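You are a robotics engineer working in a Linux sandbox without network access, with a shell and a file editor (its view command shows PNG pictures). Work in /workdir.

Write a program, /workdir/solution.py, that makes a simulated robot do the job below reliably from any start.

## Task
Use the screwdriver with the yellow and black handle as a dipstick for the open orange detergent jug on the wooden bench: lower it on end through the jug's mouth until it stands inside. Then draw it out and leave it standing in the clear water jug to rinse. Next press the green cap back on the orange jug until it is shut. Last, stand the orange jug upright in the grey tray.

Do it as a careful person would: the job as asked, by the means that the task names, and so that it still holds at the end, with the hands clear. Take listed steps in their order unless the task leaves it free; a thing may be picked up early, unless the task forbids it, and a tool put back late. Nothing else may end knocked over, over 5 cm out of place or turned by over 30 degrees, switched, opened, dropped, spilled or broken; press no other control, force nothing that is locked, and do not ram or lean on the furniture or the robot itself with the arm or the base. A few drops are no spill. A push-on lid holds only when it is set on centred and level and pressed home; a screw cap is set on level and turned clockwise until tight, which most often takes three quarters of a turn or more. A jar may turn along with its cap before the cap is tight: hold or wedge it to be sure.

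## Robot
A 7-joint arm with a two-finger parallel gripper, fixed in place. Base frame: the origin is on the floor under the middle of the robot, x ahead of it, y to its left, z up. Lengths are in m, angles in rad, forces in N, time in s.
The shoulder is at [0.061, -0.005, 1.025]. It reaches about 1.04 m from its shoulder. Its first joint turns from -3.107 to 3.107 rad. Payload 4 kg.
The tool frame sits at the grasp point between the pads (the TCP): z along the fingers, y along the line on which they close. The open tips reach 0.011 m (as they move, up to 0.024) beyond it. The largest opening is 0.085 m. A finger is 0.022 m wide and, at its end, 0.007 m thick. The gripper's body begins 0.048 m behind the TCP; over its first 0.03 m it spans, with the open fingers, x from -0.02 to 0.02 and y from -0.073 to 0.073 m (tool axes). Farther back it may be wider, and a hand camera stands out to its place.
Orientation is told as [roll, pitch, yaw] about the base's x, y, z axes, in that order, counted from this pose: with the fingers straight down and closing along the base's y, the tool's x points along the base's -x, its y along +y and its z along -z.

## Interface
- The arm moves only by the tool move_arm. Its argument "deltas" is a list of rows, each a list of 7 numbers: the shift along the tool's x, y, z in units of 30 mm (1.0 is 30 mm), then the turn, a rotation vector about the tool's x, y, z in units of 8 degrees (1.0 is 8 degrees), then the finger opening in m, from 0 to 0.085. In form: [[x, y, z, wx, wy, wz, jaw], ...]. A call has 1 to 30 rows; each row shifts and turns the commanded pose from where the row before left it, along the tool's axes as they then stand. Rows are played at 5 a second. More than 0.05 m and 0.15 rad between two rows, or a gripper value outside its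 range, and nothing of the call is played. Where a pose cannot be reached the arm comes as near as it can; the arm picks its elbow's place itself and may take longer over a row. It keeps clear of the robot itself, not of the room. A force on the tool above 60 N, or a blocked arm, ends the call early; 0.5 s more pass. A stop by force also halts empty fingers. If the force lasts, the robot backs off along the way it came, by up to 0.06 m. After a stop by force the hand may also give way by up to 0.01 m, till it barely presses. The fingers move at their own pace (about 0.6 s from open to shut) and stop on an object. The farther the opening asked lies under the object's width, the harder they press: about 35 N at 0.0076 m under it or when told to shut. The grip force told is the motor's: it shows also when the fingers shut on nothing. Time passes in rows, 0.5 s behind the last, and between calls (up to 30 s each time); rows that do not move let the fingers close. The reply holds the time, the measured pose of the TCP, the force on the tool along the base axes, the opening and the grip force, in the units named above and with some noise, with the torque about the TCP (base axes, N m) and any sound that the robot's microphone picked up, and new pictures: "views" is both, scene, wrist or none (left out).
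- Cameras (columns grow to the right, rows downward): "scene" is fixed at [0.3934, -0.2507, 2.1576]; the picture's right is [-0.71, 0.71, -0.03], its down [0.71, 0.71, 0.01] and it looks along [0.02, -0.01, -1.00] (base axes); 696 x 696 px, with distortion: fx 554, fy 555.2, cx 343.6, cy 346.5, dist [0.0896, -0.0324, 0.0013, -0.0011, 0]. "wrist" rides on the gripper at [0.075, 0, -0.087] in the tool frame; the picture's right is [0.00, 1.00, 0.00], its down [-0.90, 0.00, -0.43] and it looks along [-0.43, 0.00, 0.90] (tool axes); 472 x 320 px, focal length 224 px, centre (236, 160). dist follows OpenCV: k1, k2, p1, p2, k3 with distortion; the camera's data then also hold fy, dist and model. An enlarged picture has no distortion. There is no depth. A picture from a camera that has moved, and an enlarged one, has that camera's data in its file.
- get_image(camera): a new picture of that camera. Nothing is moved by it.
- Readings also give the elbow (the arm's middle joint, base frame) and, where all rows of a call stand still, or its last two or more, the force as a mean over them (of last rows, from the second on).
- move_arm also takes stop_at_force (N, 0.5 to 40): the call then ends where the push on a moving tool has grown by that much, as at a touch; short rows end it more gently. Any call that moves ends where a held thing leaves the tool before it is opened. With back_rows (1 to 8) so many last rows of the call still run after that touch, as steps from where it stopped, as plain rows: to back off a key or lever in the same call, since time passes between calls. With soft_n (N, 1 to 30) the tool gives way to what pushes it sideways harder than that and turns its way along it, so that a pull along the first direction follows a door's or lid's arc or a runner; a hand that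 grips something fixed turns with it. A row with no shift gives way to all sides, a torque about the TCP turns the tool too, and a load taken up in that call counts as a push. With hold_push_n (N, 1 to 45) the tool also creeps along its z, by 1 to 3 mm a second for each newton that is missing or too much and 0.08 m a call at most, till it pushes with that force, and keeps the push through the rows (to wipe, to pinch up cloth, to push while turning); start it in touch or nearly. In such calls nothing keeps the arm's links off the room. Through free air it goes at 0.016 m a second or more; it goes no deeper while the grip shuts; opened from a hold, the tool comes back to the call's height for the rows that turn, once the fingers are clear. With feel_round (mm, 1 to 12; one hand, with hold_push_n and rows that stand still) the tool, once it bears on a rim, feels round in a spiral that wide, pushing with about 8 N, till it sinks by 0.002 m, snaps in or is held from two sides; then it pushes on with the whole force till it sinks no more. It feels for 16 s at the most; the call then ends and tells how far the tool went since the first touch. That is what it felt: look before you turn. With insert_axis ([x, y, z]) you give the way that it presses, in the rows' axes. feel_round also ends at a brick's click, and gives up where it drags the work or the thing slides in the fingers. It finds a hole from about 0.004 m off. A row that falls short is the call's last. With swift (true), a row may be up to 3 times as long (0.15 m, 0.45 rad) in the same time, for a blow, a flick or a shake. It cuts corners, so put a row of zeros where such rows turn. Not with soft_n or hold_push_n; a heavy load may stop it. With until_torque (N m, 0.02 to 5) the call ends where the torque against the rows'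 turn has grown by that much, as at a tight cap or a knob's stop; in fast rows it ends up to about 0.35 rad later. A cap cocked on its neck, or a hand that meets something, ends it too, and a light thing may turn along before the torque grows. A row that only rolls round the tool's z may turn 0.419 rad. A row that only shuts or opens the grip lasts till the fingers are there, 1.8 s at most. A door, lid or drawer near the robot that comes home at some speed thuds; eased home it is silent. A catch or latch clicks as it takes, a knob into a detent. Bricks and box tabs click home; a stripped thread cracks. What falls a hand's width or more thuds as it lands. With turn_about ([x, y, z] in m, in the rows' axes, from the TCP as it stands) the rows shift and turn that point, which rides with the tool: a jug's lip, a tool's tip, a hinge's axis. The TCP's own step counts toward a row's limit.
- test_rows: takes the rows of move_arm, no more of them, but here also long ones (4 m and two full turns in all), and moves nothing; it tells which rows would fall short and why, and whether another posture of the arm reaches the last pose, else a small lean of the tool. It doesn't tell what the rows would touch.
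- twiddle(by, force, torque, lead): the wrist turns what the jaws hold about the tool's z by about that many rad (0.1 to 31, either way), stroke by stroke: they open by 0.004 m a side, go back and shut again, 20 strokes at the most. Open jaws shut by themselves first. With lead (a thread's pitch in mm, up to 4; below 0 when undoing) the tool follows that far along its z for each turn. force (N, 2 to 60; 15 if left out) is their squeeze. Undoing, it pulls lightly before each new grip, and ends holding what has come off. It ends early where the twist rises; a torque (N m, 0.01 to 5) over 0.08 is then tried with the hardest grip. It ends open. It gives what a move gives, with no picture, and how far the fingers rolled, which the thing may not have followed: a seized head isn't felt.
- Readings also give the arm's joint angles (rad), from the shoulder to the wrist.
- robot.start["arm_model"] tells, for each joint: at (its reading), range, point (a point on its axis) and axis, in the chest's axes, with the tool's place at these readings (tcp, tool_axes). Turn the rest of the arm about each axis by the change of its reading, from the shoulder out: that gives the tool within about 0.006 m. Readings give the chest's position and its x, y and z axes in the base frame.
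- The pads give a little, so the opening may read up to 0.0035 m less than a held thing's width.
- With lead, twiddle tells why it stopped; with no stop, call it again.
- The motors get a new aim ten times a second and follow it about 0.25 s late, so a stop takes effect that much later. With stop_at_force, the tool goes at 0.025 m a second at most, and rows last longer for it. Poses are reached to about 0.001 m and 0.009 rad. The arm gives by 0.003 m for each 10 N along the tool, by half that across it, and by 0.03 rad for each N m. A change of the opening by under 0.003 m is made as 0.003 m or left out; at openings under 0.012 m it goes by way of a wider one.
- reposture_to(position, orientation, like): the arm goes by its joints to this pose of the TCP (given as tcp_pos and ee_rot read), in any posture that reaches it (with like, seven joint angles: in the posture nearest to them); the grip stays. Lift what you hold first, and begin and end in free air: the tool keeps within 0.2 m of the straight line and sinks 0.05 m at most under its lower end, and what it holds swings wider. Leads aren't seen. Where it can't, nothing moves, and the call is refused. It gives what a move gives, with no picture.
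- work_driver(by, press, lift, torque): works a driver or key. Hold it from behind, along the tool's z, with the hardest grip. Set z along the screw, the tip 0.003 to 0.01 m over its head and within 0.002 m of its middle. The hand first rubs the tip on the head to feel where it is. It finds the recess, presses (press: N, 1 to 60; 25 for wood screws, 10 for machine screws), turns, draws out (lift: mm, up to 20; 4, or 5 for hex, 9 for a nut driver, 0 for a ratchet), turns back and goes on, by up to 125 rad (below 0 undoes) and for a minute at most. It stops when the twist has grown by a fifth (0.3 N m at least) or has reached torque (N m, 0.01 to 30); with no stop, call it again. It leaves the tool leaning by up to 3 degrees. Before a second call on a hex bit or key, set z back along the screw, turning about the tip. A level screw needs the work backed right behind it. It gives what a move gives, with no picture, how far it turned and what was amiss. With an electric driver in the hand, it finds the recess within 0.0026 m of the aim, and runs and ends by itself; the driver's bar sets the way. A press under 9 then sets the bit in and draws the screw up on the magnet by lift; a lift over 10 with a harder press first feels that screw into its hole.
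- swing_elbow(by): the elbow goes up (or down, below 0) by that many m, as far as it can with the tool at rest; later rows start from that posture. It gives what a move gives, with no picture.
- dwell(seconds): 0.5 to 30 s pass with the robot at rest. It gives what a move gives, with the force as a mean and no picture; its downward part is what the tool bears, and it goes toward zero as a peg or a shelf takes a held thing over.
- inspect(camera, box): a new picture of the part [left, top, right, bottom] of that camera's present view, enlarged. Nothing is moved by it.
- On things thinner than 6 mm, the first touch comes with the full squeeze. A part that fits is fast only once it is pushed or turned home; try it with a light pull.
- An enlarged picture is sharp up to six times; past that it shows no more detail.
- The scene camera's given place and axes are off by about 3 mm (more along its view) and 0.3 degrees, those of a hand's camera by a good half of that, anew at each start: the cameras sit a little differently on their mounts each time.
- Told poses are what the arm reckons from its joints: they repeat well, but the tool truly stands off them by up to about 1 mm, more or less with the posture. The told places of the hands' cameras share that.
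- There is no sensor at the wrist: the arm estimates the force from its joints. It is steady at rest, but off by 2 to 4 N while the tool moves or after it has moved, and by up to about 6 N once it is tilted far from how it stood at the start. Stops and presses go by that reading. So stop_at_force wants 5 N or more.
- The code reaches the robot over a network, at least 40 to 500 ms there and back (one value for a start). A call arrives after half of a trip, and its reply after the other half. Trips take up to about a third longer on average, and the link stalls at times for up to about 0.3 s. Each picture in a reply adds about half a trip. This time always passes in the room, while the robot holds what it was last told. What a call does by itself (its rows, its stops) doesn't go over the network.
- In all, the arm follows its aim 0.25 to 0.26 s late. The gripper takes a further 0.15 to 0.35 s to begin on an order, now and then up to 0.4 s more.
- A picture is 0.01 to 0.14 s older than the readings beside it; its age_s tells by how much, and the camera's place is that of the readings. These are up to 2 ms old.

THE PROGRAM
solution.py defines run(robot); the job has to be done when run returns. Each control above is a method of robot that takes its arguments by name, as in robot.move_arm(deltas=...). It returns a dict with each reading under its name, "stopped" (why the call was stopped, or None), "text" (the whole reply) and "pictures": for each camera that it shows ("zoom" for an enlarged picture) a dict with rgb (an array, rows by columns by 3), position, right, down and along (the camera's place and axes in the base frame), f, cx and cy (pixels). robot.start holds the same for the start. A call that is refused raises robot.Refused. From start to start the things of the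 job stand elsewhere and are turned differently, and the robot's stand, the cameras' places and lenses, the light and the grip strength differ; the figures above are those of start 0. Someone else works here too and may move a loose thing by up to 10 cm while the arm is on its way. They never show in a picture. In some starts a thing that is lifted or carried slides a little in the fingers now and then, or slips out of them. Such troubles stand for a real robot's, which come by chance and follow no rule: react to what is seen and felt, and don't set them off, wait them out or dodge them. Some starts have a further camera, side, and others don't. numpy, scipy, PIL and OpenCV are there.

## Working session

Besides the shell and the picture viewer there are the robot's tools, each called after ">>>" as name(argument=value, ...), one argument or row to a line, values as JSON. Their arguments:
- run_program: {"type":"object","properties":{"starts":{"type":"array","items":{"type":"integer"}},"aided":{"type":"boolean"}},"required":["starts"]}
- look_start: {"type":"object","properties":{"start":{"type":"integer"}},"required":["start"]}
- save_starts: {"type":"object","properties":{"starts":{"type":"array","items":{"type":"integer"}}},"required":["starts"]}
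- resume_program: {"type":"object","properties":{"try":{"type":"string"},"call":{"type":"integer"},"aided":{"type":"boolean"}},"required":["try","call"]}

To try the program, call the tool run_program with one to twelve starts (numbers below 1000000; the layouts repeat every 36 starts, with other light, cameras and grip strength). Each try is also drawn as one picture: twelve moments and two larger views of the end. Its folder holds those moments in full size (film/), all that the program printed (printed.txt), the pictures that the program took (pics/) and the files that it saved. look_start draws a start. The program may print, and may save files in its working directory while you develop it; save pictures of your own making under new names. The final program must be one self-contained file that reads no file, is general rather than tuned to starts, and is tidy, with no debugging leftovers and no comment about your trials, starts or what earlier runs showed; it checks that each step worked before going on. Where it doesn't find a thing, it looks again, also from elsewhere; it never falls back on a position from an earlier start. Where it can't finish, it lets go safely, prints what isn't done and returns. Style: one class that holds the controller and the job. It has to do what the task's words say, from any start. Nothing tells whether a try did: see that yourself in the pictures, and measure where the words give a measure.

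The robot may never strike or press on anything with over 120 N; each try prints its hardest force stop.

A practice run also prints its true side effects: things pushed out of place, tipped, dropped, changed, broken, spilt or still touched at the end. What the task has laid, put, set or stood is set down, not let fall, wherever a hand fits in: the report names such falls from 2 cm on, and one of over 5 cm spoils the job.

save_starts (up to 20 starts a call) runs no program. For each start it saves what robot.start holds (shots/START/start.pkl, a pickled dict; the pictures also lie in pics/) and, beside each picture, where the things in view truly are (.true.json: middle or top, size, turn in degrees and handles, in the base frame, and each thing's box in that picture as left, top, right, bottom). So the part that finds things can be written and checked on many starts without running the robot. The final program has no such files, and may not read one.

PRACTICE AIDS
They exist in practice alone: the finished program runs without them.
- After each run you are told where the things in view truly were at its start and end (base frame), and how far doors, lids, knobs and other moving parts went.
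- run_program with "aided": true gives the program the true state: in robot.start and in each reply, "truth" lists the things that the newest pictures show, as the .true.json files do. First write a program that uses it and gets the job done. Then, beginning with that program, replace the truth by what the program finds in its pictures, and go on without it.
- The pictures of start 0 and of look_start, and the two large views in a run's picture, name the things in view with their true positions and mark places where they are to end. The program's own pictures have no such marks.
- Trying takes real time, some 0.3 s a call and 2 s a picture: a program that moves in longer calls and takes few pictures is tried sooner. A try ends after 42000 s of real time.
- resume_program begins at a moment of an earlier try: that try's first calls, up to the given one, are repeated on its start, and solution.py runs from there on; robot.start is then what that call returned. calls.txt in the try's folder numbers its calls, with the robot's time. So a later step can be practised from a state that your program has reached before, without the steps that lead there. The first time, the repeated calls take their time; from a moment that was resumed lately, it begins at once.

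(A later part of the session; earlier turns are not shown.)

```bash
cd /workdir; sed -n 1,420p dev/sol.py
```

```text
"""Dip the screwdriver in the detergent jug, rinse it, shut the jug and stand it in the tray.

Things are found with the wrist camera: each has a model of coloured convex parts, which is
fitted to the pictures. Moves are planned with a model of the hand made of balls.

A pose is (x, y, z, heading, tilt). For the tool, the heading is that of its camera side, and a
tilt swings the fingers from straight down toward it. For a thing, the heading is that of its x
axis, and a tilt raises that axis.
"""
import itertools
import re

import cv2
import numpy as np
from scipy.spatial.transform import Rotation

UP = np.array([0, 0, 1.0])
RISE = np.array([0, 0, 1.0, 0, 0])


def heading(angle):
    return np.stack([np.cos(angle), np.sin(angle), np.zeros_like(angle)], -1)


def wrap(angle):
    return (angle + np.pi) % (2 * np.pi) - np.pi


def tool_axes(pose):
    """The tool's x, y and z as columns, for one pose or an array of poses."""
    level, tilt = heading(pose[..., 3]), pose[..., 4:5]
    return np.stack([level * np.cos(tilt) + UP * np.sin(tilt), heading(pose[..., 3] - np.pi / 2),
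                     level * np.sin(tilt) - UP * np.cos(tilt)], -1)


def thing_axes(pose):
    return tool_axes(pose) * (1, -1, -1)


def place(pose, points):
    """Where points of a thing's model lie in the base frame."""
    return pose[:3] + np.asarray(points) @ thing_axes(pose).T


def middle_of(name, pose):
    return place(pose, np.mean(BULK[name], 0)[:3])


def bearing(point):
    return np.arctan2(point[..., 1] - SHOULDER[1], point[..., 0] - SHOULDER[0])


def apart(a, b):
    return np.linalg.norm(a[..., :2] - b[..., :2], axis=-1)


def span(a, b):
    """The length of the way between two poses, with their turns counted in."""
    return np.linalg.norm((b - a)[..., :3], axis=-1) + 0.2 * np.linalg.norm((b - a)[..., 3:], axis=-1)


def crowding(room):
    """The cost of having little room round the arm."""
    return np.where(room > 0.004, 30 * np.maximum(0.035 - room, 0), np.inf)


def hold_on(tool, pose):
    return np.r_[(pose - tool)[:3] @ tool_axes(tool), wrap((pose - tool)[3:])]


def carried(tool, hold):
    return tool + np.r_[tool_axes(tool) @ hold[:3], hold[3:]]


def tool_for(pose, hold):
    """The tool's pose that brings what it holds so to this pose, with the wrist least wound."""
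    tool = pose - hold * (0, 0, 0, 1, 1)
    tool[..., :3] -= tool_axes(tool) @ hold[:3]
    tool[..., 3] = bearing(tool) + wrap(tool[..., 3] - bearing(tool))
    return tool


def drawn_back(tool):
    return tool - np.r_[0.08 * tool_axes(tool)[:, 2], 0, 0]


def lathe(*profile, axis=2, square=0.0):
    """Corners of a round (or squarish) solid with these pairs of height and radius."""
    a = np.linspace(0, 2 * np.pi, 24, endpoint=False)
    ring = heading(a) * (1 + square * np.sin(2 * a[:, None]) ** 2)
    return np.roll(np.vstack([ring * r + UP * h for h, r in profile]), axis - 2, 1)


def block(xs, ys, zs=(0,)):
    return np.array(list(itertools.product(xs, ys, zs)), float)


def bars(radius, *corners):
    """The pieces of a handle that runs through these (x, z) corners."""
    knob = radius * np.vstack([np.eye(3), -np.eye(3)])
    return [np.vstack([knob + (x, 0, z) for x, z in pair]) for pair in zip(corners, corners[1:])]


# The robot. A hold is a pose relative to the tool: a place in its axes, then two angles added.
SHOULDER = np.array([0.06, 0, 1.025])
UPPER_ARM, FOREARM, HAND = 0.421, 0.314, 0.3095
OPEN, AJAR = 0.085, 0.065
LOOK_DOWN = 0.45  # the tilt at which the camera looks straight down
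CAMERA = np.array([0.075, 0, -0.087, 0, 0])
FINGERTIP = np.array([-0.009, 0, 0.024, 0, 0])  # the lower edge of the shut, tilted fingers
HAND_BALLS = [(0, 0, -0.075, 0.03), (0, 0, -0.1, 0.04), (0, 0, -0.14, 0.042), (0, 0, -0.18, 0.042),
              (0, 0, -0.22, 0.042), (0, 0, -0.26, 0.048), (0, 0, -0.31, 0.065),
              (-0.035, 0, -0.105, 0.03), (0.083, 0, -0.1, 0.025), (0.055, 0, -0.115, 0.015),
              (0.062, 0.025, -0.15, 0.028), (0.062, -0.025, -0.15, 0.028)]
# The left finger's outline in the picture, at openings of 0.085 m and 0.033 m.
FINGER_OUTLINE = np.array([
    [(0, 275), (25, 260), (60, 262), (88, 243), (118, 206), (142, 190), (154, 192), (159, 218),
     (132, 283), (131, 320), (0, 320)],
    [(0, 318), (112, 232), (150, 234), (166, 215), (178, 188), (195, 182), (203, 186), (204, 215),
     (196, 262), (193, 320), (0, 320)]], float)

# The work place. The bench's own frame sits at the middle of its front edge, x toward the wall.
TOP = 0.88
BENCH_SIDE = np.array([0.32, -0.32, TOP, -np.pi / 4, 0])  # where the first look for it goes
FURNITURE = np.array([  # boxes as x, y and z ranges in that frame
    (0, 0.5, -0.52, 0.52, -1, 0),  # bench
    (0.293, 0.5, -0.3, 0.35, 0, 0.035), (0.273, 0.5, 0.05, 0.4, 0, 0.07),  # tools at its back
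    (0.363, 0.5, 0.01, 0.51, 0.165, 0.46),  # cabinet
    (0.393, 0.5, -0.52, -0.01, 0.12, 0.39), (0.233, 0.5, -0.6, 0.6, 0.7, 1.4),  # shelves
    (0.498, 2, -2, 2, -1, 2), (-2, 2, -2, -0.57, -1, 2), (-2, 2, 0.575, 2, -1, 2)])  # walls, rack
SURVEYS = [[(0, 0.27, 0.5), (0, 0, 0.5), (0, -0.27, 0.5)],  # camera places in that frame
           [(0.12, -0.33, 0.44), (0.12, -0.11, 0.44), (0.12, 0.11, 0.44), (0.12, 0.33, 0.44)]]

# The things. Jugs have their handle along x. The screwdriver's origin is in its yellow butt.
JUG, WATER, CAP, TRAY, DRIVER = 'orange jug', 'water jug', 'cap', 'tray', 'screwdriver'
BUTT, BENCH = 'butt', 'bench'
THINGS = (JUG, WATER, CAP, TRAY, DRIVER)
FLOOR = 0.004  # thickness of the jugs' and the tray's bottoms
RIM = {JUG: 0.165, WATER: 0.15}
LEAN = {JUG: np.radians(7.5), WATER: np.radians(18)}  # of the screwdriver when it rests on the rim
TIP_OFFSET = 0.014  # from the jug's axis to the tip of the leaning screwdriver
SEAT = 0.152  # height of the cap's foot when it sits on the neck
CAP_HEIGHT, CAP_GRIP = 0.038, 0.024
# The cap's way onto the neck: its foot's height over the rim, its lead and its tilt.
CAPPING = [(0.03, 0, 0), (0.024, -0.015, 0.42), (0.002, -0.015, 0.42), (0.002, 0.001, 0.42),
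           (0.001, 0.005, 0.2), (-0.005, 0.007, 0), (-0.006, 0.004, 0), (SEAT - RIM[JUG], 0.004, 0)]
COLLAR, LENGTH = 0.095, 0.211  # from the screwdriver's origin to its collar and its tip
BUTT_HOLD = np.array([0.0227, 0, 0.0024, 0, np.radians(25)])
WIDTH = {DRIVER: 0.0335, CAP: 0.072}

COLOURS = {'none': 0, 'blank': 0, 'orange': 1, 'yellow': 2, 'black': 0.7, 'steel': 0.5, 'green': 1,
           'blue': 3, 'water': 1, 'grey': 1, 'wood': 1, 'other': 1}  # with their weights in a fit
CODE = {colour: i for i, colour in enumerate(COLOURS)}
WEIGHTS = np.array(list(COLOURS.values()), np.float32)
YELLOW_BUTT = lathe((0.005, 0.005), (0.002, 0.0105), (-0.004, 0.016), (-0.014, 0.0175),
                    axis=0, square=0.06) * (1, 1, 0.93)
PARTS = {
    JUG: [('orange', lathe((0, 0.045), (0.006, 0.048), (0.115, 0.048), (0.147, 0.03))),
          ('orange', lathe((0.147, 0.0295), (0.165, 0.0295))), ('blank', lathe((0.165, 0.028)))]
    + [('orange', bar) for bar in bars(0.0065, (0.045, 0.11), (0.085, 0.103), (0.085, 0.04),
                                       (0.045, 0.03))],
    WATER: [('water', lathe((0.07, 0.051), (0.077, 0.053)))]
    + [('blue', bar) for bar in bars(0.006, (0.06, 0.131), (0.094, 0.13), (0.093, 0.037),
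                                     (0.056, 0.036))],
    CAP: [('green', lathe((0, 0.036), (CAP_HEIGHT, 0.034)))],
    TRAY: [('grey', block((-0.09, 0.09), (-0.06, 0.06), (0, 0.03)))],
    DRIVER: [('yellow', YELLOW_BUTT),
             ('black', lathe((-0.015, 0.0175), (-0.04, 0.0177), (-0.076, 0.0098),
                             axis=0, square=0.06) * (1, 1, 0.93)),
             ('yellow', lathe((-0.077, 0.0114), (-0.097, 0.0114), (-0.101, 0.009), axis=0)),
             ('steel', lathe((-0.101, 0.003), (-0.207, 0.003), axis=0))],
    BUTT: [('yellow', YELLOW_BUTT)],
    BENCH: [('wood', block((0, 0.33), (-0.52, 0.52))), ('other', block((-0.06, 0), (-0.52, 0.52)))]
    + [('other', block((0, 0.33), (0.52 * s, 0.56 * s))) for s in (-1, 1)]}
# How a thing is first spotted: the colour, height and radius of a patch, and its origin's height.
PATCH = {JUG: ('orange', 0.09, 0.035, 0), WATER: ('water', 0.07, 0.03, 0),
         CAP: ('green', 0.025, 0.02, 0), TRAY: ('grey', 0.015, 0.04, 0),
         DRIVER: ('yellow', 0.016, 0.008, 0.0155), BUTT: ('yellow', 0.205, 0.008, 0.209)}
# The colour that must end at a thing's outline, and how much it counts where it doesn't.
HALO = {JUG: ('orange', 1), WATER: ('blue', 1), CAP: ('green', 1), TRAY: ('grey', 2),
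        DRIVER: ('black', 1), BUTT: ('yellow', 1)}
BULK = {  # balls that stand for a thing in planning
    JUG: [(0, 0, 0.05, 0.05), (0, 0, 0.105, 0.049), (0, 0, 0.142, 0.034), (0.075, 0, 0.105, 0.02)],
    WATER: [(0, 0, 0.105, 0.05), (0.082, 0, 0.128, 0.02)]
    + [(*(0.042 * heading(a))[:2], 0.137, 0.02) for a in np.arange(12) * np.pi / 6],
    CAP: [(0, 0, 0.019, 0.038)],
    TRAY: [(x, y, 0.012, 0.036) for x in (-0.06, -0.02, 0.02, 0.06) for y in (-0.03, 0.03)],
    DRIVER: [(-x, 0, 0, 0.019 if x < 0.1 else 0.008) for x in np.linspace(0.005, 0.205, 9)]}
GOOD_MATCH, SURE_MATCH = 0.35, {JUG: 0.5, WATER: 0.85}
SLIDE, TURN, LIFT = 0.008 * np.eye(5)[:2], 0.12 * np.eye(5)[3:4], 0.004 * np.eye(5)[2:3]
MARGIN = 0.022  # kept round the arm on its way
ATTEMPTS = 16


class DetergentJob:
    """The controller and the job. A step that goes wrong raises RuntimeError and is tried again."""

    def __init__(self, robot):
        self.robot = robot
        self.reading = robot.start
        self.jaw = OPEN
        roll = robot.start['joint angles'][6]
        self.pose = np.array([0, 0, 0, bearing(np.array(robot.start['tcp_pos'])) + roll, 0])
        self.rebase()
        self.random = np.random.default_rng(0)
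        self.bench = BENCH_SIDE
        self.wood = None  # the bench's colour, against which all others are judged
        self.mount = np.zeros(3)  # correction of the camera's place, in the tool's axes
        self.things = {}  # poses at which things last rested
        self.held = {}  # holds of what is carried
        self.skew = 0.0  # the held screwdriver's angle toward the tool's y
        self.level = False  # whether the load has to stay level and low
        self.dipped = self.rinsing = self.shut = self.stowed = False

    # ---- The job ----

    def run(self):
        troubles = []
        for _ in range(ATTEMPTS):
            try:
                self.get_clear()
                if troubles[-3:] == 3 * troubles[-1:]:
                    self.let_go_below()
                elif troubles[-2:] == 2 * troubles[-1:] or self.level:
                    self.put_down()  # another hold may do better
                self.survey()
                if not self.steps_left():
                    return
                for step, _ in self.steps_left():
                    step()
            except (RuntimeError, self.robot.Refused) as trouble:
                print(f'Trouble: {trouble}')
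                troubles.append(str(trouble))
        self.give_up()

    def steps_left(self):
        steps = [(self.dipped, self.dip, 'standing the screwdriver in the orange jug'),
                 (self.rinsing, self.rinse, 'standing the screwdriver in the water jug'),
                 (self.shut, self.shut_jug, 'pressing the cap shut'),
                 (self.stowed, self.stow_jug, 'standing the orange jug in the tray')]
        return [(step, text) for done, step, text in steps if not done]

    def dip(self):
        self.stand_driver_in(JUG)
        self.dipped = True

    def rinse(self):
        self.stand_driver_in(WATER)
        self.rinsing = True

    def shut_jug(self):
        if not self.cap_is_seated():
            if CAP not in self.held:
                self.take_cap()
            self.set_cap_on()
        self.press_cap()

    def stow_jug(self):
        self.look_down_at(TRAY)
        self.look_aslant_at(JUG)
        _, grasp = self.approach(CAP, self.plan_jug_grasp)
        if not self.cap_is_on():
            raise RuntimeError('the jug is not seen under its cap')
        self.things[JUG][:2] = self.things[CAP][:2]
        self.lower(grasp)
        self.take(CAP, JUG, level=True)
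        self.move(self.pose + 0.04 * RISE, step=0.006)
        self.set_down(self.carry_to_tray(), OPEN)
        self.move(self.pose + 0.06 * RISE)
        self.stowed = True

    def get_clear(self):
        """Rises from wherever a step ended."""
        self.rebase()
        heights = np.arange(0, 0.25, 0.03)
        room = self.clearance(self.pose + np.outer(heights, RISE))
        if room[0] < 0.02:
            self.feel(self.pose + heights[np.argmax(np.minimum(room, 0.025))] * RISE, 15)
        if not self.held:
            self.grip(OPEN)

    def give_up(self):
        for step in (self.get_clear, self.put_down, self.let_go_below):
            try:
                step()
            except (RuntimeError, self.robot.Refused) as trouble:
                print(f'Trouble: {trouble}')
        for _, text in self.steps_left():
            print(f'Not done: {text}')

    # ---- The screwdriver ----

    def take_driver(self):
        jug = self.driver_stands_in()
        if jug:
            self.draw_driver_from(jug)
        else:
            self.pick_up_driver()
        self.fit_held(self.look())

    def pick_up_driver(self):
        """Takes the lying screwdriver by its butt, having first moved it if there is no room."""
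        for _ in range(3):
            self.look_down_at(DRIVER)
            self.grip(AJAR)
            above, grasp, *spot = self.approach(DRIVER, self.plan_lying_grasp)
            self.lower(grasp)
            self.take(DRIVER, level=bool(spot))
            if not spot:
                return self.move(above, step=0.012)
            self.move(grasp + 0.03 * RISE, step=0.01)
            self.travel(spot[0] + 0.03 * RISE)
            self.set_down(spot[0], AJAR)
            self.move(self.pose + 0.06 * RISE)
        raise RuntimeError('no room to take the screwdriver by its butt')

    def draw_driver_from(self, jug):
        self.grip(AJAR)
        _, grasp = self.approach(DRIVER, lambda: self.plan_standing_grasp(jug))
        self.lower(grasp)
        pose = self.things[DRIVER]
        lean = (np.pi / 2 - pose[4]) * np.cos(pose[3] - grasp[3])
        self.things[DRIVER] = np.r_[pose[:3], grasp[3], np.pi / 2 - lean]
        self.take(DRIVER)
        self.lower(self.upright_in(jug, grasp[3], 0.025), 10)
        self.lower(self.upright_in(jug, grasp[3], RIM[jug] + 0.025), 10)

    def plan_lying_grasp(self):
        """A grasp by the butt or, where there is no room for it, a move to where there is."""
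        pose = self.things[DRIVER]
        grasp = tool_for(pose, BUTT_HOLD)
        if self.sweep([grasp + 0.06 * RISE, grasp], skip=[DRIVER]).min() >= 0.015:
            return [grasp + 0.06 * RISE, grasp]
        spots = self.free_spots(DRIVER, BUTT_HOLD)
        paths, costs = [], []
        for turn, tilt, depth in itertools.product((0, np.pi), (0, 0.2, -0.2, 0.45, 0.7), (0.044, 0.03)):
            grasp = tool_for(np.r_[place(pose, (-depth, 0, 0)), pose[3] + turn, tilt],
                             np.array([0, 0, 0.011, 0, 0]))
            room = self.sweep([grasp + 0.06 * RISE, grasp], skip=[DRIVER]).min()
            if room > 0 and len(spots):
                hold = hold_on(grasp, pose)
                goals = tool_for(spots, hold)
                room = np.minimum(room, self.room_to_stand(goals, {DRIVER: hold}))
                cost = span(grasp, goals) + 0.3 * abs(tilt) - 2 * depth + crowding(room + 0.004)
                paths.append([grasp + 0.06 * RISE, grasp, goals[np.argmin(cost)]])
                costs.append(cost.min())
        if not np.isfinite(costs).any():
            raise RuntimeError('no room to take the screwdriver')
        return paths[np.argmin(costs)]

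    def plan_standing_grasp(self, jug):
        pose = self.things[DRIVER]
        paths, costs = [], []
        for azimuth in np.r_[self.headings(pose), self.pose[3]]:
            lean = (np.pi / 2 - pose[4]) * heading(pose[3] - azimuth)
            grasp = tool_for(np.r_[pose[:3], azimuth, np.pi / 2 - lean[0]], BUTT_HOLD)
            paths.append([drawn_back(grasp), grasp, grasp + (RIM[jug] + 0.025) * RISE])
            costs.append(5 * abs(lean[1]) + span(self.pose, paths[-1][0]))
        return self.choose(paths, costs, skip=[DRIVER, jug])[:2]

    def upright_in(self, jug, azimuth, height, lean=0.0, offset=0.0):
        """The tool's pose that has the screwdriver's tip at this height in the jug."""
        tip = self.things[jug][:3] + height * UP - offset * heading(azimuth)
        butt = tip + LENGTH * (np.cos(lean) * UP + np.sin(lean) * heading(azimuth))
        butt += self.skew * (LENGTH - max(RIM[jug] - height, 0)) * heading(azimuth + np.pi / 2)
        return tool_for(np.r_[butt, azimuth, np.pi / 2 - lean], self.held[DRIVER])

    def plan_insertion(self, jug):
        paths, costs = [], []
        for azimuth in self.headings(self.things[jug]):
            rest = self.upright_in(jug, azimuth, FLOOR, LEAN[jug], TIP_OFFSET)
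            paths.append([self.upright_in(jug, azimuth, RIM[jug] + 0.025),
                          self.upright_in(jug, azimuth, 0.09), rest, drawn_back(rest)])
            aside = abs(azimuth - bearing(self.things[jug]))
            costs.append(0.5 * abs(aside - 0.5) + 0.1 * abs(azimuth - self.pose[3]))
        return self.choose(paths, costs, skip=[jug], low=True)

    def stand_driver_in(self, jug):
        if DRIVER not in self.held:
            self.take_driver()
        for again in range(4):
            before = self.things[jug]
            self.look_aslant_at(jug)
            above = self.plan_insertion(jug)[0]
            self.travel(above)
            view = self.look()
            self.fit_held(view)
            if self.is_below(view, jug) or again and apart(before, self.things[jug]) < 0.012:
                break
        else:
            raise RuntimeError(f'the {jug} is not under the screwdriver')
        self.settle(self.upright_in(jug, above[3], RIM[jug] + 0.025))
        self.lower(self.upright_in(jug, above[3], 0.09), 6)
        rest = self.upright_in(jug, above[3], FLOOR, LEAN[jug], TIP_OFFSET)
        self.lower(rest + 0.02 * RISE, 6)
        self.set_down(rest, AJAR)
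        self.move(drawn_back(self.pose), step=0.015)
        self.observe(DRIVER)
        if self.driver_stands_in() != jug:
            raise RuntimeError(f'the screwdriver does not stand in the {jug}')

    def driver_stands_in(self):
        pose = self.things[DRIVER]
        if DRIVER not in self.held and pose[4] > 1:
            return min((JUG, WATER), key=lambda jug: apart(pose, self.things[jug]))

    # ---- The cap ----

    def plan_cap_grasp(self):
        paths, costs = [], []
        for azimuth, tilt in itertools.product(self.headings(self.things[CAP]), (LOOK_DOWN, 0.6)):
            grasp = np.r_[self.things[CAP][:3] + CAP_GRIP * UP, azimuth, tilt]
            paths.append([grasp + 0.06 * RISE, grasp])
            costs.append(0.3 * abs(azimuth - bearing(grasp)) + tilt)
        return self.choose(paths, costs, skip=[CAP, JUG] if self.cap_is_up() else [CAP], low=True)

    def take_cap(self):
        self.grip(OPEN)
        self.look_down_at(CAP)
        from_bench = not self.cap_is_up()
```

```bash
cd /workdir; sed -n 420,800p dev/sol.py
```

```text
        from_bench = not self.cap_is_up()
        above, grasp = self.approach(CAP, self.plan_cap_grasp)
        self.lower(grasp)
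        self.take(CAP)
        if from_bench:  # its true height is known here, which shows the camera's error
            self.fit_held(self.look())
            error = carried(self.pose, self.held[CAP])[2] - TOP
            self.mount -= error * tool_axes(self.pose)[2]
        self.move(above, step=0.012)

    def cap_over_neck(self, azimuth, height, ahead=0.0, tilt=0.0):
        foot = self.things[JUG][:3] + (RIM[JUG] + height) * UP + ahead * heading(azimuth)
        return tool_for(np.r_[foot, azimuth, tilt], self.held[CAP])

    def plan_capping(self):
        paths, costs = [], []
        for azimuth in self.headings(self.things[JUG]):
            path = [self.cap_over_neck(azimuth, *stage) for stage in CAPPING]
            paths.append([self.cap_over_neck(azimuth, 0.04, -0.105), *path])
            costs.append(0.3 * abs(azimuth - bearing(path[0])) + 10 * self.overhang(paths[-1][0]))
        return self.choose(paths, costs, skip=[JUG], low=True)

    def set_cap_on(self):
        """Hooks the tilted cap's low edge over the neck, which centres it, and levels it."""
        azimuth = self.approach(JUG, self.plan_capping)[0][3]
        self.move(self.cap_over_neck(azimuth, *CAPPING[0]), step=0.02)
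        self.fit_held(self.look())
        tilted, *hooking, seated = (self.cap_over_neck(azimuth, *stage) for stage in CAPPING[1:])
        self.settle(tilted)
        self.move(*hooking, step=0.008, stop_at_force=8)
        if self.feel(seated - 0.012 * RISE, 6, step=0.002):
            raise RuntimeError('the cap did not meet the neck')
        if self.pose[2] > seated[2] + 0.009:
            raise RuntimeError('the cap is caught on the rim')
        self.release(OPEN)
        self.move(self.pose + 0.06 * RISE, step=0.015)
        self.observe(CAP)
        if not self.cap_is_seated():
            raise RuntimeError('the cap does not sit on the neck')

    def plan_press(self):
        top = self.things[CAP][:3] + CAP_HEIGHT * UP
        paths, costs = [], []
        for azimuth, tilt in itertools.product(self.headings(top), (LOOK_DOWN, 0.6)):
            touch = tool_for(np.r_[top, azimuth, tilt], FINGERTIP)
            paths.append([touch + 0.04 * RISE, touch])
            costs.append(span(self.pose, touch) + tilt)
        return self.choose(paths, costs, skip=[CAP, JUG])

    def press_cap(self):
        """Presses the middle of the cap with the shut fingers, ever harder, until it snaps."""
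        above, touch = self.approach(CAP, self.plan_press)
        self.grip(0)
        if self.feel(touch - 0.012 * RISE, 6, step=0.003):
            raise RuntimeError('the fingers did not meet the cap')
        for _ in range(18):
            if self.shut or self.reading['ft_force'][2] > 48:
                break
            self.move(self.pose - 0.0025 * RISE)
        self.shut = True  # put to the proof when the jug is lifted by it
        self.move(above, step=0.015)
        self.grip(OPEN)
        self.observe(CAP)
        if not self.cap_is_on():
            raise RuntimeError('the cap did not stay on the neck')

    def cap_is_up(self):
        return CAP not in self.held and self.things[CAP][2] > TOP + SEAT / 2

    def cap_is_on(self):
        return self.cap_is_up() and apart(self.things[CAP], self.things[JUG]) < 0.03

    def cap_is_seated(self):
        return self.cap_is_on() and self.things[CAP][2] < self.things[JUG][2] + SEAT + 0.007

    # ---- The shut jug ----

    def place_in_tray(self, start, hold):
        """The tool's best pose for standing the jug in the tray, and how awkward that is."""
        tray = self.things[TRAY]
        end, askew = block((0, np.pi), np.radians([0, 20, -20, 35, -35]))[:, :2].T
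        middles = tray[:3] + FLOOR * UP - 0.015 * heading(tray[3] + end)
        goals = tool_for(np.c_[middles, tray[3] + end + askew, 0 * end], hold)
        room = self.room_to_stand(goals, {JUG: hold}, [CAP, TRAY])
        backward = ((start - tray)[:3] * heading(goals[:, 3])).sum(1) / apart(start, tray)
        costs = (0.3 * np.abs(askew) + 0.3 * np.abs(goals[:, 3] - bearing(goals)) + span(start, goals)
                 + 0.5 * np.maximum(backward, 0) + crowding(room))
        return goals[np.argmin(costs)], costs.min()

    def plan_jug_grasp(self):
        jug = self.things[JUG]
        paths, costs = [], []
        for azimuth, tilt in itertools.product(self.headings(jug), (LOOK_DOWN, 0.6)):
            grasp = np.r_[self.things[CAP][:2], jug[2] + SEAT + CAP_GRIP, azimuth, tilt]
            paths.append([grasp + 0.06 * RISE, grasp])
            costs.append(self.place_in_tray(grasp, hold_on(grasp, jug))[1]
                         + tilt + 0.3 * abs(azimuth - bearing(jug)))
        return self.choose(paths, costs, skip=[CAP, JUG])

    def carry_to_tray(self):
        """Carries the jug just over the tray's rim, with a last look at the tray from aside."""
        for _ in range(4):
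            tray = self.things[TRAY]
            goal, cost = self.place_in_tray(self.pose, self.held[JUG])
            if np.isinf(cost):
                raise RuntimeError('no room for the hand at the tray')
            above = goal + 0.036 * RISE
            aside = above + (self.pose - above) * min(1, 0.16 / apart(self.pose, above))
            if self.clearance(aside[None], [TRAY]) > 0.02:
                self.travel(aside, [TRAY])
            view = self.look()
            self.check_jug_follows(view)
            self.update(view, TRAY)
            if apart(tray, self.things[TRAY]) < 0.012:
                self.travel(above, [TRAY])
                return goal
        raise RuntimeError('the tray does not stay in one place')

    def check_jug_follows(self, view):
        left, lifted = self.things[JUG], view['held'][JUG]
        views = self.unhidden([view], JUG, left)
        if (apart(left, lifted) > 0.06 and self.match(views, JUG, left) > GOOD_MATCH
                and self.score(views, JUG, left) > self.score(views, JUG, lifted)):
            del self.held[JUG]
            raise RuntimeError('the cap came off the jug')

    def jug_is_in_tray(self):
        tray = self.things[TRAY]
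        along, across, _ = np.abs((self.things[CAP] - tray)[:3] @ thing_axes(tray))
        return along < 0.05 and across < 0.02

    # ---- Handling ----

    def headings(self, point):
        return bearing(point) + np.radians(np.arange(-90, 91, 15))

    def approach(self, name, plan):
        """Goes to the start of a planned path and looks; plans anew while the thing has moved."""
        for _ in range(4):
            path, before = plan(), self.things[name]
            self.travel(path[0])
            self.observe(name)
            after = self.things[name]
            turned = name == DRIVER and after[4] == 0 and abs(wrap(after[3] - before[3])) > 0.06
            if apart(before, after) < 0.012 and not turned:
                return [pose + (after - before) * (1, 1, 0, 0, 0) for pose in path]
        raise RuntimeError(f'the {name} does not stay in one place')

    def take(self, *names, level=False):
        opening = self.jaw
        if abs(self.grip(0) - WIDTH[names[0]]) > 0.006:
            self.grip(opening)
            raise RuntimeError(f'the fingers missed the {names[0]}')
        self.things[CAP][3] = self.pose[3]  # a round thing may as well face like the hand
        self.held = {name: hold_on(self.pose, self.things[name]) for name in names}
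        self.level, self.skew = level, 0.0

    def resting(self):
        return {name: pose for name, pose in self.things.items() if name not in self.held}

    def release(self, opening):
        self.things.update({name: carried(self.pose, hold) for name, hold in self.held.items()})
        self.held, self.level = {}, False
        self.grip(opening)

    def check_grip(self):
        left = 'left the tool' in (self.reading['stopped'] or '')
        if self.held and (left or self.reading['grip_width'] < 0.004):
            lost = ' and the '.join(self.held)
            self.release(OPEN)
            raise RuntimeError(f'the {lost} slipped from the fingers')

    def set_down(self, goal, opening):
        """Lowers the load until it bears, near the goal's height, and lets go."""
        if self.feel(goal - 0.015 * RISE, 6, step=0.002):
            self.held.pop(JUG, None)  # if it was thought to hang on its cap, it doesn't
            raise RuntimeError('the load found nothing to stand on')
        if self.pose[2] > goal[2] + 0.018:
            raise RuntimeError('the load met something on its way down')
        self.release(opening)

    def free_spots(self, name, hold):
        """Poses on the bench where the thing, held so, can be put and taken again."""
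        xy = block(np.arange(0.06, 0.24, 0.03), np.arange(-0.4, 0.41, 0.04), [PATCH[name][3]])
        spots = np.array([(*point, angle, 0) for point in place(self.bench, xy)
                          for angle in np.radians(np.arange(0, 360, 15))])
        balls = np.array(BULK[name])[:, :3]
        inward = self.on_bench(spots[:, None, :3] + balls @ thing_axes(spots).swapaxes(1, 2))[..., 0]
        spots = spots[(inward.min(1) > 0.03) & (inward.max(1) < 0.27)]
        tools = tool_for(spots, hold)
        return spots[(self.room_to_stand(tools, {name: hold}) > 0.025) & (self.arm_at(tools)[2] > 0.025)]

    def room_to_stand(self, poses, held, skip=()):
        return np.minimum(*(self.clearance(poses + height * RISE, [*held, *skip], True, held)
                            for height in (0, 0.06)))

    def put_down(self):
        if self.held:
            name = JUG if JUG in self.held else next(iter(self.held))
            goals = tool_for(self.free_spots(name, self.held[name]), self.held[name])
            if not len(goals):
                raise RuntimeError(f'no room to put the {name} down')
            goal = goals[np.argmin(span(self.pose, goals))]
            for pose in self.route(goal + 0.04 * RISE):
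                self.lower(pose, 10)
            self.set_down(goal, OPEN)
            self.move(self.pose + 0.06 * RISE)

    def let_go_below(self):
        if self.held and not self.feel(np.r_[self.pose[:2], TOP, self.pose[3:]], 6):
            self.release(OPEN)
            self.get_clear()

    # ---- Looking ----

    def survey(self):
        """Finds the bench and all things from high up, and checks what has been done so far."""
        views, found = [], {}
        for stations in SURVEYS:
            shots = []
            for point in place(self.bench, stations):
                self.travel(tool_for(np.r_[point, self.bench[3], 0.52], CAMERA))
                shots.append(self.shoot())
            if self.wood is None:
                self.wood = np.median(self.chroma(shots[1]['rgb'])[60:170, 100:380], (0, 1))
            views += [self.prepare(shot) for shot in shots]
            if not self.things:
                self.find_bench(views)
            found = {name: self.locate(views, name) for name in THINGS if name not in self.held}
            if all(found.values()):
                self.rinsing &= self.driver_stands_in() == WATER
                self.shut &= self.cap_is_on()
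                self.stowed &= self.shut and self.jug_is_in_tray()
                return
        raise RuntimeError('not seen: ' + ', '.join(name for name in found if not found[name]))

    def find_bench(self, views):
        points = place(self.bench, block(np.arange(-0.09, 0.1, 0.03), (-0.05, 0, 0.05)))
        pose = self.best(views, BENCH, [np.r_[point, self.bench[3:]] for point in points])
        self.bench = self.refine(views, BENCH, pose, np.vstack([2 * SLIDE, TURN / 6]), 4)

    def look_at(self, name, height, backs):
        """Observes a thing with the camera at this height, and the first of these distances back."""
        middle = middle_of(name, self.things[name])
        paths, costs = [], []
        for azimuth, tilt, back in itertools.product(self.headings(middle), (0.45, 0.6, 0.3, 0.8), backs):
            point = np.r_[middle[:2], TOP + height] - back * heading(azimuth)
            pose = tool_for(np.r_[point, azimuth, tilt], CAMERA)
            paths.append([pose])
            costs.append(abs(tilt - LOOK_DOWN) + 0.3 * abs(azimuth - bearing(middle))
                         + 5 * abs(back - backs[0]) + 5 * self.overhang(pose))
        self.travel(self.choose(paths, costs)[0])
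        self.observe(name)

    def look_down_at(self, name):
        self.look_at(name, self.things[name][2] - TOP + 0.26, (0, 0.04, 0.08, 0.14))

    def look_aslant_at(self, jug):
        """Looks at a jug from where neither its cap nor a thing in the hand hides it."""
        self.look_at(jug, 0.41, (0.12, 0.15, 0.1, 0.18))

    def observe(self, name):
        view = self.look()
        self.fit_held(view)
        if not self.update(view, name):
            raise RuntimeError(f'the {name} is not seen where it was')

    def update(self, view, name):
        """Locates this thing anew, and any other that is plainly no longer where it was."""
        for other, pose in self.resting().items():
            views = self.unhidden([view], other, pose)
            if (other != name and pose[4] < 1 and self.share_seen(views, other, pose) > 0.4
                    and self.match(views, other, pose) < GOOD_MATCH):
                self.locate([view], other, 0.16, least=0.6)
        return self.locate([view], name, 0.16)

    def locate(self, views, name, within=None, least=GOOD_MATCH):
        """Keeps the best fit of a thing, anywhere or this near to its last place, if it is good."""
        starts = self.search(views, name) + (self.search(views, CAP, SEAT) if name == CAP else [])
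        fits = [self.fit(views, name, pose) for pose in starts]
        if name == DRIVER:
            fits += self.standing_fits(views)
        if within:
            fits = [fit for fit in fits if apart(fit[1], self.things[name]) < within]
        if name in self.things and name != CAP and self.things[name][4] < 1:
            x, y, _, azimuth, _ = self.things[name]
            merit, pose = self.fit(views, name, np.array([x, y, TOP + PATCH[name][3], azimuth, 0]))
            fits.append((merit + 0.05, pose))
        merit, pose = max(fits, key=lambda fit: fit[0], default=(0, None))
        if merit > least:
            if DRIVER in self.things and self.driver_stands_in() == name:
                self.things[DRIVER][:2] += (pose - self.things[name])[:2]
            self.things[name] = pose
        return merit > least

    def fit(self, views, name, pose):
        """The best pose near this one, and its merit; little seen or oddly placed counts less."""
        views = self.unhidden(views, name, pose)
        if name != CAP:
            sideways = np.r_[0.008 * heading(pose[3] + np.pi / 2), 0, 0]
            steps = np.vstack([SLIDE, TURN, TURN + sideways, TURN - sideways])
        else:
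            steps = np.vstack([SLIDE, LIFT]) if pose[2] > TOP + SEAT / 2 else SLIDE
        pose = self.refine(views, name, pose, steps)
        inward = self.on_bench(middle_of(name, pose))[0]
        return (self.match(views, name, pose) * min(1, 3 * self.share_seen(views, name, pose))
                - 10 * max(0.015 - inward, inward - 0.31, 0)), pose

    def standing_fits(self, views):
        """The screwdriver standing in a jug: its lean follows from where the butt is."""
        jugs = [self.things[jug] for jug in (JUG, WATER) if jug in self.things]
        for pose in self.search(views, BUTT) if jugs else []:
            pose = self.refine(views, BUTT, pose, SLIDE)
            jug = min(jugs, key=lambda jug: apart(jug, pose))
            if apart(jug, pose) < 0.1:
                x, y = (pose - jug)[:2]
                lean = np.arcsin((np.hypot(x, y) + TIP_OFFSET) / LENGTH)
                pose[2:] = TOP + FLOOR + LENGTH * np.cos(lean), np.arctan2(y, x), np.pi / 2 - lean
                pose = self.refine(views, BUTT, pose, SLIDE / 2)
                yield 2 * self.match(views, BUTT, pose) - 0.4, pose  # on the scale of whole fits

    def search(self, views, name, raised=0):
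        """Rough poses of a thing, from the patches of its colour anywhere on the bench."""
        colour, height, radius, origin = PATCH[name]
        xs, ys = np.arange(-0.04, 0.4, 0.005), np.arange(-0.52, 0.52, 0.005)
        grid = place(self.bench, block(xs, ys, [height + raised])).reshape(len(xs), len(ys), 3)
        votes = count = 0
        for view in views:
            at = self.project(view, grid).astype(np.float32)
            evidence = np.maximum(view['evidence'][..., CODE[colour]], 0)
            votes += cv2.remap(evidence, at, None, cv2.INTER_LINEAR)
            count += cv2.remap(view['seen'], at, None, cv2.INTER_NEAREST)
        votes = cv2.GaussianBlur(votes / np.maximum(count, 1), (0, 0), radius / 0.005,
                                 borderType=cv2.BORDER_CONSTANT)
        peaks = (votes == cv2.dilate(votes, np.ones((5, 5)))) & (votes > 0.15)
        poses = []
        for x, y, _ in grid[peaks][np.argsort(-votes[peaks])[:6]]:
            pose = np.array([x, y, TOP + origin + raised, 0, np.pi / 2 if name == BUTT else 0])
            if name not in (CAP, BUTT):
                clear = self.unhidden(views, name, pose)
                for rounds in (2, 0):
                    turned = pose + np.outer(np.radians(np.arange(0, 360, 7.5)), np.eye(5)[3])
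                    pose = self.best(clear, name, turned)
                    pose = self.refine(clear, name, pose, np.vstack([SLIDE, TURN]), rounds)
            poses.append(pose)
        return poses

    def fit_held(self, view):
        """Measures how the screwdriver or the cap sits in the fingers."""
        if len(self.held) != 1:
            return
        (name, hold), = self.held.items()
        pose, side = carried(self.pose, hold), tool_axes(self.pose)[:, 1]
        sight = (pose[:3] - view['position']) / np.linalg.norm(pose[:3] - view['position'])
        shifts = np.pad(0.002 * np.array([side, np.cross(sight, side), 2 * sight]), [(0, 0), (0, 2)])
        if name == CAP:
            pose = self.refine([view], CAP, pose, shifts, 5)
            pitch = np.r_[0.002 * heading(pose[3]), 0, 0.05]
            tipped = self.refine([view], CAP, pose, np.vstack([shifts, pitch]), 5)
            if abs(tipped[4] - pose[4]) > 0.08:  # less can't be told from none
                pose = tipped
        else:
            pose = self.best([view], BUTT, pose + np.outer(np.arange(-12, 13), shifts[1]))
            for _ in range(2):
                pose = self.aim_at_collar(view, self.refine([view], BUTT, pose, shifts, 5))
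        if self.match([view], BUTT if name == DRIVER else CAP, pose, PATCH[name][0]) < 0.1:
            raise RuntimeError(f'the {name} is not seen in the fingers')
        self.held[name] = hold_on(self.pose, pose)

    def aim_at_collar(self, view, butt):
        """Tilts the held screwdriver about its butt till its yellow collar is where it is seen."""
        label, box = self.render(view, BUTT, butt)
        evidence = np.maximum(view['evidence'], -0.2) * (np.arange(len(COLOURS)) == CODE['yellow'])
        evidence[box][cv2.dilate(label, np.ones((9, 9))) > 0] = 0
        views = [dict(view, evidence=evidence)]
        side, pitch = np.r_[tool_axes(self.pose)[:, 1], 0, 0], np.eye(5)[4]
        pose = self.best(views, DRIVER, butt + np.outer(np.arange(-0.7, 0.7, 0.01), pitch))
        pose = self.refine(views, DRIVER, pose, np.array([0.002 * side, 0.02 * pitch]), 3)
        if self.score(views, DRIVER, pose) < 60:
            return butt
        self.skew = (pose - butt) @ side / COLLAR
```

```bash
cd /workdir; sed -n 800,1142p dev/sol.py
```

```text
        self.skew = (pose - butt) @ side / COLLAR
        return np.r_[butt[:4], pose[4]]

    def is_below(self, view, jug):
        """Whether the jug shows through the gap between the fingers."""
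        views = self.unhidden([view], jug, self.things[jug])
        return self.match(views, jug, self.things[jug], PATCH[jug][0]) > SURE_MATCH[jug]

    # ---- Pictures ----

    def shoot(self):
        picture = self.play([[0] * 6 + [self.jaw]], views='wrist')['pictures']['wrist']
        self.rebase()
        self.check_grip()
        return dict(picture, position=picture['position'] + tool_axes(self.pose) @ self.mount,
                    opening=self.reading['grip_width'],
                    held={name: carried(self.pose, hold) for name, hold in self.held.items()})

    def look(self):
        return self.prepare(self.shoot())

    @staticmethod
    def chroma(rgb):
        log = np.log(cv2.GaussianBlur(rgb.astype(np.float32), (0, 0), 0.7) + 4)
        return log[..., :2] - log[..., 1:]

    def prepare(self, shot):
        """Adds to a picture the evidence for each colour, from -1 to 1, and where it counts."""
        rgb = shot['rgb']
        a, b = np.moveaxis(self.chroma(rgb) - self.wood, 2, 0)
        redder = (a - 0.17 * b + 0.045 + 0.06 * (rgb[..., 0] > 243)) / 0.05
        pale, tint = -0.6 * a - 0.8 * b, 0.8 * a - 0.6 * b
        neutral = np.minimum((0.17 - np.abs(tint)) / 0.05, (0.62 - pale) / 0.08)
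        light = cv2.GaussianBlur(rgb.mean(2), (0, 0), 0.7)
        wood = np.maximum(0.085 - np.hypot(a, b), 0) / 0.03
        orange = np.minimum((0.3 * a + b - 0.16) / 0.1, (a + 0.15) / 0.05)
        label = np.minimum(np.minimum((pale - 0.2) / 0.1, neutral), 0)  # neither for nor against
        tests = dict(
            none=[0 * a], blank=[0 * a], orange=[np.maximum(orange, label)],
            yellow=[(b - a - 0.17) / 0.1, -redder, (b + 0.1) / 0.1, (a + 0.3) / 0.08],
            black=[(pale - 0.15) / 0.1, neutral, (120 - light) / 20],
            steel=[(pale - 0.15) / 0.1, neutral], green=[(-tint - 0.13) / 0.08, (pale - 0.2) / 0.15],
            blue=[(pale - 0.55) / 0.15, (tint + 0.2) / 0.08], water=[(pale - 0.12) / 0.08, neutral],
            grey=[(pale - 0.2) / 0.12, neutral], wood=[wood], other=[-wood])
        evidence = np.dstack([np.min(tests[colour], 0) for colour in COLOURS])
        seen = np.ones(a.shape, np.uint8)
        seen[305:, 172:300] = 0
        wide, narrow = FINGER_OUTLINE
        finger = wide + (narrow - wide) * (OPEN - shot['opening']) / 0.052
        for outline in (finger, finger * (-1, 1) + (472, 0)):
            cv2.fillPoly(seen, [outline.astype(np.int32)], 0)
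        seen = cv2.erode(seen, np.ones((5, 5)))
        return dict(shot, seen=seen,
                    evidence=np.clip(evidence, -1, 1).astype(np.float32) * seen[..., None])

    def unhidden(self, views, name, pose):
        """The views without what is hidden by things that are held or stand taller."""
        def top(name, pose):
            return place(pose, np.array(BULK[name])[:, :3])[:, 2].max()
        taller = {other: at for other, at in self.resting().items() if top(other, at) > top(name, pose)}
        result = []
        for view in views:
            cover = np.zeros_like(view['seen'])
            for other, at in {**taller, **view['held']}.items():
                if other != name:
                    label, box = self.render(view, other, at)
                    cover[box] |= label
            free = cv2.dilate(cover, np.ones((11, 11))) == 0
            result.append(dict(view, seen=view['seen'] * free,
                               evidence=view['evidence'] * free[..., None]))
        return result

    @staticmethod
    def project(view, points):
        axes = np.array([view['right'], view['down'], view['along']])
        ray = (points - view['position']) @ axes.T
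        return (ray[..., :2] / np.maximum(ray[..., 2:], 0.02) * view['f']
                + (view['cx'] - 0.5, view['cy'] - 0.5))

    def render(self, view, name, pose):
        """A thing's colour codes, drawn into the box of the picture that holds it."""
        axes = thing_axes(pose).T
        parts = [(colour, pose[:3] + points @ axes) for colour, points in PARTS[name]]
        parts.sort(key=lambda part: (part[0] != 'water',
                                     -np.linalg.norm(part[1].mean(0) - view['position'])))
        hulls = [cv2.convexHull(self.project(view, points).astype(np.float32))[:, 0]
                 for _, points in parts]
        corners, size = np.vstack(hulls), np.array(view['seen'].shape[::-1])
        low = np.clip(corners.min(0) - 8, 0, size - 1).astype(int)
        high = np.clip(corners.max(0) + 9, low + 1, size).astype(int)
        label = np.zeros((high - low)[::-1], np.uint8)
        for (colour, _), hull in zip(parts, hulls):
            out = hull - hull.mean(0)  # drawing adds half a pixel all round
            hull = hull - 0.5 * out / np.maximum(np.hypot(*out.T), 0.5)[:, None]
            cv2.fillConvexPoly(label, ((hull - low) * 16).round().astype(np.int32), CODE[colour], 8, 4)
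        return label, np.s_[low[1]:high[1], low[0]:high[0]]

    def score(self, views, name, pose):
        total = 0
        for view in views:
            label, box = self.render(view, name, pose)
            evidence = np.take_along_axis(view['evidence'][box], label[..., None], 2)[..., 0]
            total += (evidence * WEIGHTS[label]).sum()
        return total

    def best(self, views, name, poses):
        return max(poses, key=lambda pose: self.score(views, name, pose))

    def refine(self, views, name, pose, steps, rounds=6):
        best = self.score(views, name, pose)
        for size in 0.5 ** np.arange(rounds):
            for _ in range(8):
                before = best
                for step in np.vstack([steps, -steps]) * size:
                    score = self.score(views, name, pose + step)
                    if score > best:
                        best, pose = score, pose + step
                if best == before:
                    break
        return pose

    def match(self, views, name, pose, only=None):
        """How well each colour of a thing is borne out, and ends at its outline: 1 at best."""
        hits, areas = np.zeros((2, len(COLOURS)))
        halo_colour, halo_weight = HALO[name]
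        spill, ring = 0, 1
        for view in views:
            label, box = self.render(view, name, pose)
            evidence, seen = view['evidence'][box], view['seen'][box]
            own = np.take_along_axis(evidence, label[..., None], 2)
            hits += np.bincount(label.ravel(), own.ravel(), len(hits))
            areas += np.bincount(label.ravel(), seen.ravel(), len(hits))
            halo = ((cv2.dilate(label, np.ones((15, 15))) > 0)
                    & (cv2.dilate(label, np.ones((5, 5))) == 0) & (seen > 0))
            spill += np.maximum(evidence[..., CODE[halo_colour]][halo], 0).sum()
            ring += halo.sum()
        shares = (hits - 10) / (areas + 10)
        if only:
            return shares[CODE[only]]
        plain = [CODE[colour] for colour in dict(PARTS[name]) if colour not in ('blank', 'steel')]
        shaft = hits[CODE['steel']] / (areas[CODE['steel']] + 20)
        return shares[plain].mean() + 0.2 * shaft - halo_weight * spill / ring

    def share_seen(self, views, name, pose):
        points = place(pose, np.vstack([points for _, points in PARTS[name]]))
        return max(cv2.remap(view['seen'], self.project(view, points[None]).astype(np.float32), None,
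                             cv2.INTER_NEAREST).mean() for view in views)

    # ---- Planning ----

    def on_bench(self, points):
        return (points - self.bench[:3]) @ thing_axes(self.bench)

    def overhang(self, poses):
        """How far the load is from being well over the bench."""
        if not self.held:
            return 0
        load = self.load_balls(self.held)[:, :3].mean(0)
        return np.maximum(0.03 - self.on_bench(poses[..., :3] + tool_axes(poses) @ load)[..., 0], 0)

    def load_balls(self, held):
        balls = [np.zeros((0, 4))]
        for name, hold in held.items():
            tool = np.array([0, 0, 0, 0, -hold[4]])
            bulk = np.array(BULK[name])
            balls.append(np.c_[place(carried(tool, hold), bulk[:, :3]) @ tool_axes(tool), bulk[:, 3]])
        return np.vstack(balls)

    def clearance(self, poses, skip=(), low=False, held=None):
        """The room round the arm and its load at each pose; below zero where it can't be taken.

        Things in skip are left out; with low, the fingers and the load may be at the bench.
        """
        axes, half = tool_axes(poses), self.reading['grip_width'] / 2
        finger = [(half + 0.002, 0.008, 0.011), (half + 0.004, -0.012, 0.012),
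                  (0.028 + 0.6 * half, -0.035, 0.02), (0.04 + 0.3 * half, -0.065, 0.02)]
        working = np.vstack([[(0, side * y, z, r) for side in (-1, 1) for y, z, r in finger],
                             self.load_balls(self.held if held is None else held)])
        balls = np.vstack([working, HAND_BALLS])
        wrist, elbow, reach = self.arm_at(poses)
        centres = np.concatenate([poses[:, None, :3] + balls[:, :3] @ axes.swapaxes(1, 2),
                                  np.linspace(elbow, wrist, 4, endpoint=False, axis=1)], 1)
        local = self.on_bench(centres)[:, :, None]
        outside = np.maximum(FURNITURE[:, 0::2] - local, local - FURNITURE[:, 1::2])
        gaps = np.linalg.norm(np.maximum(outside, 0), axis=-1) + np.minimum(outside.max(-1), 0)
        gaps[:, :len(working), :3] += 0.1 * low
        gaps = gaps.min(-1)
        for name, pose in self.resting().items():
            if name not in skip:
                bulk = np.array(BULK[name])
                away = centres[:, :, None] - place(pose, bulk[:, :3])
                away[..., 2] = np.maximum(away[..., 2], 0)
                gaps = np.minimum(gaps, (np.linalg.norm(away, axis=-1) - bulk[:, 3]).min(-1))
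        gaps = (gaps - np.r_[balls[:, 3], [0.06] * 4]).min(1)
        return np.minimum(gaps, reach + np.where(reach < 0, -0.05, 0.03))

    @staticmethod
    def arm_at(poses):
        """The wrist, the elbow at its highest, and the margin to the arm's limits."""
        fingers = tool_axes(poses)[..., 2]
        wrist = poses[:, :3] - HAND * fingers
        length = np.linalg.norm(wrist - SHOULDER, axis=1, keepdims=True)
        along = (wrist - SHOULDER) / length
        across = UP - along * along[:, 2:]
        across /= np.linalg.norm(across, axis=1, keepdims=True)
        out = np.clip((UPPER_ARM ** 2 - FOREARM ** 2 + length ** 2) / (2 * length), -UPPER_ARM, UPPER_ARM)
        elbow = SHOULDER + out * along + np.sqrt(UPPER_ARM ** 2 - out ** 2) * across
        bend = np.arccos(np.clip(((wrist - elbow) * fingers).sum(1) / FOREARM, -1, 1))
        twist = np.abs(poses[:, 3] - bearing(wrist))
        return wrist, elbow, np.min([0.725 - length[:, 0], length[:, 0] - 0.26, 0.2 * (1.98 - bend),
                                     0.2 * (2.8 - twist), apart(wrist, SHOULDER) - 0.12], 0)

    def sweep(self, path, skip=(), low=True):
        poses = [np.linspace(a, b, int(span(a, b) / 0.012) + 2) for a, b in zip(path, path[1:])]
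        return self.clearance(np.vstack(poses or path), skip, low)

    def choose(self, paths, costs, skip=(), low=False):
        """The best of these paths, by their cost and the room along them."""
        best, best_cost = None, np.inf
        for i in np.argsort(costs):
            if costs[i] > best_cost:
                break
            cost = costs[i] + crowding(self.sweep(paths[i], skip, low).min())
            if cost < best_cost:
                best, best_cost = paths[i], cost
        if best is None:
            raise RuntimeError('no pose of the arm has room')
        return best

    def route(self, goal, skip=()):
        """A way to the goal: straight, or where ways that grow from both its ends meet."""
        start = self.pose
        ends = self.clearance(np.array([start, goal]), skip) - 0.004

        def is_free(a, b):  # less than the margin will do near an end that has less
            poses = np.linspace(a, b, int(span(a, b) / 0.012) + 2)
            needed = np.minimum(ends[0] + 0.05 * span(start, poses), ends[1] + 0.05 * span(goal, poses))
            return (self.clearance(poses, skip) >= np.minimum(needed, MARGIN)).all()

        if is_free(start, goal):
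            return [goal]
        trees = [[start]], [[goal]]
        for via in self.detours(goal, skip):
            joined = []
            for tree in trees:
                nearest = sorted(tree[1:], key=lambda way: span(way[-1], via))[:2]
                way = next((way for way in tree[:1] + nearest if is_free(way[-1], via)), None)
                if way:
                    tree.append(way + [via])
                    joined.append(way)
            if len(joined) == 2:
                way, short = joined[0] + [via] + joined[1][::-1], [0]
                while short[-1] < len(way) - 1:
                    short.append(next(i for i in range(len(way) - 1, 0, -1) if i == short[-1] + 1
                                      or is_free(way[short[-1]], way[i])))
                return [way[i] for i in short[1:]]
        raise RuntimeError('no clear way for the arm')

    def detours(self, goal, skip):
        """Free poses to pass through, roughly the nearest first."""
        start, count = self.pose, 1500
        spread = [0.08, 0.08, 0.12 * (JUG not in self.held), 0.3, 0.3 * (not self.level)]
        noise = self.random.normal(size=(count, 5)) * spread * self.random.uniform(0.1, 1.5, (count, 1))
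        noise[:, 2] = np.abs(noise[:, 2])
        vias = start + (goal - start) * self.random.uniform(size=(count, 1)).round(1) + noise
        vias = vias[self.clearance(vias, skip) >= MARGIN]
        vias = vias[np.argsort(span(start, vias) + span(vias, goal) + 3 * self.overhang(vias))]
        lifts = [end + height * RISE for height in (0.05, 0.1, 0.16, 0.24) for end in (start, goal)]
        return [*vias[:40], *lifts, *vias[40::2]]

    # ---- Moving ----

    def play(self, rows, views='none', **options):
        self.reading = self.robot.move_arm(deltas=rows, views=views, **options)
        self.listen()
        return self.reading

    def listen(self):
        """The cap snaps as it shuts, and pops as it opens."""
        for sound in re.findall(r'snap|pop', ' '.join(re.findall(r'heard:.*', self.reading['text']))):
            self.shut = sound == 'snap'

    def rebase(self):
        """Takes the measured pose as the one that the next rows start from."""
        self.axes = Rotation.from_euler('xyz', self.reading['ee_rot']).as_matrix() * (-1, 1, -1)
        turn = wrap(np.arctan2(self.axes[0, 1], -self.axes[1, 1]) - self.pose[3])
        tilt = np.arctan2(self.axes[2, 0], -self.axes[2, 2])
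        self.pose = np.r_[self.reading['tcp_pos'], self.pose[3] + turn, tilt]

    def move(self, *goals, step=0.03, **options):
        """Goes straight through these poses. Returns False where a wanted touch ends the move."""
        path = []
        for a, b in zip((self.pose,) + goals, goals):
            rows = max(np.linalg.norm((b - a)[:3]) / step, np.hypot(*(b - a)[3:]) / (3.7 * step), 1)
            path += list(np.linspace(a, b, int(np.ceil(rows)) + 1)[1:])
        for first in range(0, len(path), 30):
            rows = []
            for pose in path[first:first + 30]:
                shift = (pose - self.pose)[:3] @ self.axes / 0.03
                turn = Rotation.from_matrix(self.axes.T @ tool_axes(pose)).as_rotvec()
                rows.append(np.r_[shift, turn / np.radians(8), self.jaw].tolist())
                self.pose, self.axes = pose, tool_axes(pose)
            stopped = self.play(rows, **options)['stopped']
            if stopped:
                self.rebase()
            self.check_grip()
            if stopped and 'as much as was asked' not in stopped:
                raise RuntimeError(f'the arm was {stopped}')
            if stopped:
                return False
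        return True

    def feel(self, goal, force, step=0.005):
        return self.move(goal, step=step, stop_at_force=force)

    def lower(self, goal, force=8):
        if not self.feel(goal, force):
            raise RuntimeError('the hand met something on its way')

    def settle(self, goal):
        """Goes to a pose and makes up for what the arm falls short of it."""
        self.move(goal, step=0.012)
        self.play([[0] * 6 + [self.jaw]])
        self.rebase()
        self.move(goal)

    def travel(self, goal, skip=()):
        step = 0.012 if JUG in self.held else 0.02 if self.held else 0.03
        self.move(*self.route(goal, skip), step=step)
        sag = self.arm_at(goal[None])[1][0, 2] - self.reading['elbow'][2]
        if sag > 0.008:
            self.reading = self.robot.swing_elbow(by=float(sag + 0.01))
            self.listen()
        if np.linalg.norm(self.reading['tcp_pos'] - goal[:3]) > 0.003:
            self.settle(goal)

    def grip(self, opening):
        self.jaw = opening
        return self.play([[0] * 6 + [opening]])['grip_width']


def run(robot):
    DetergentJob(robot).run()
```

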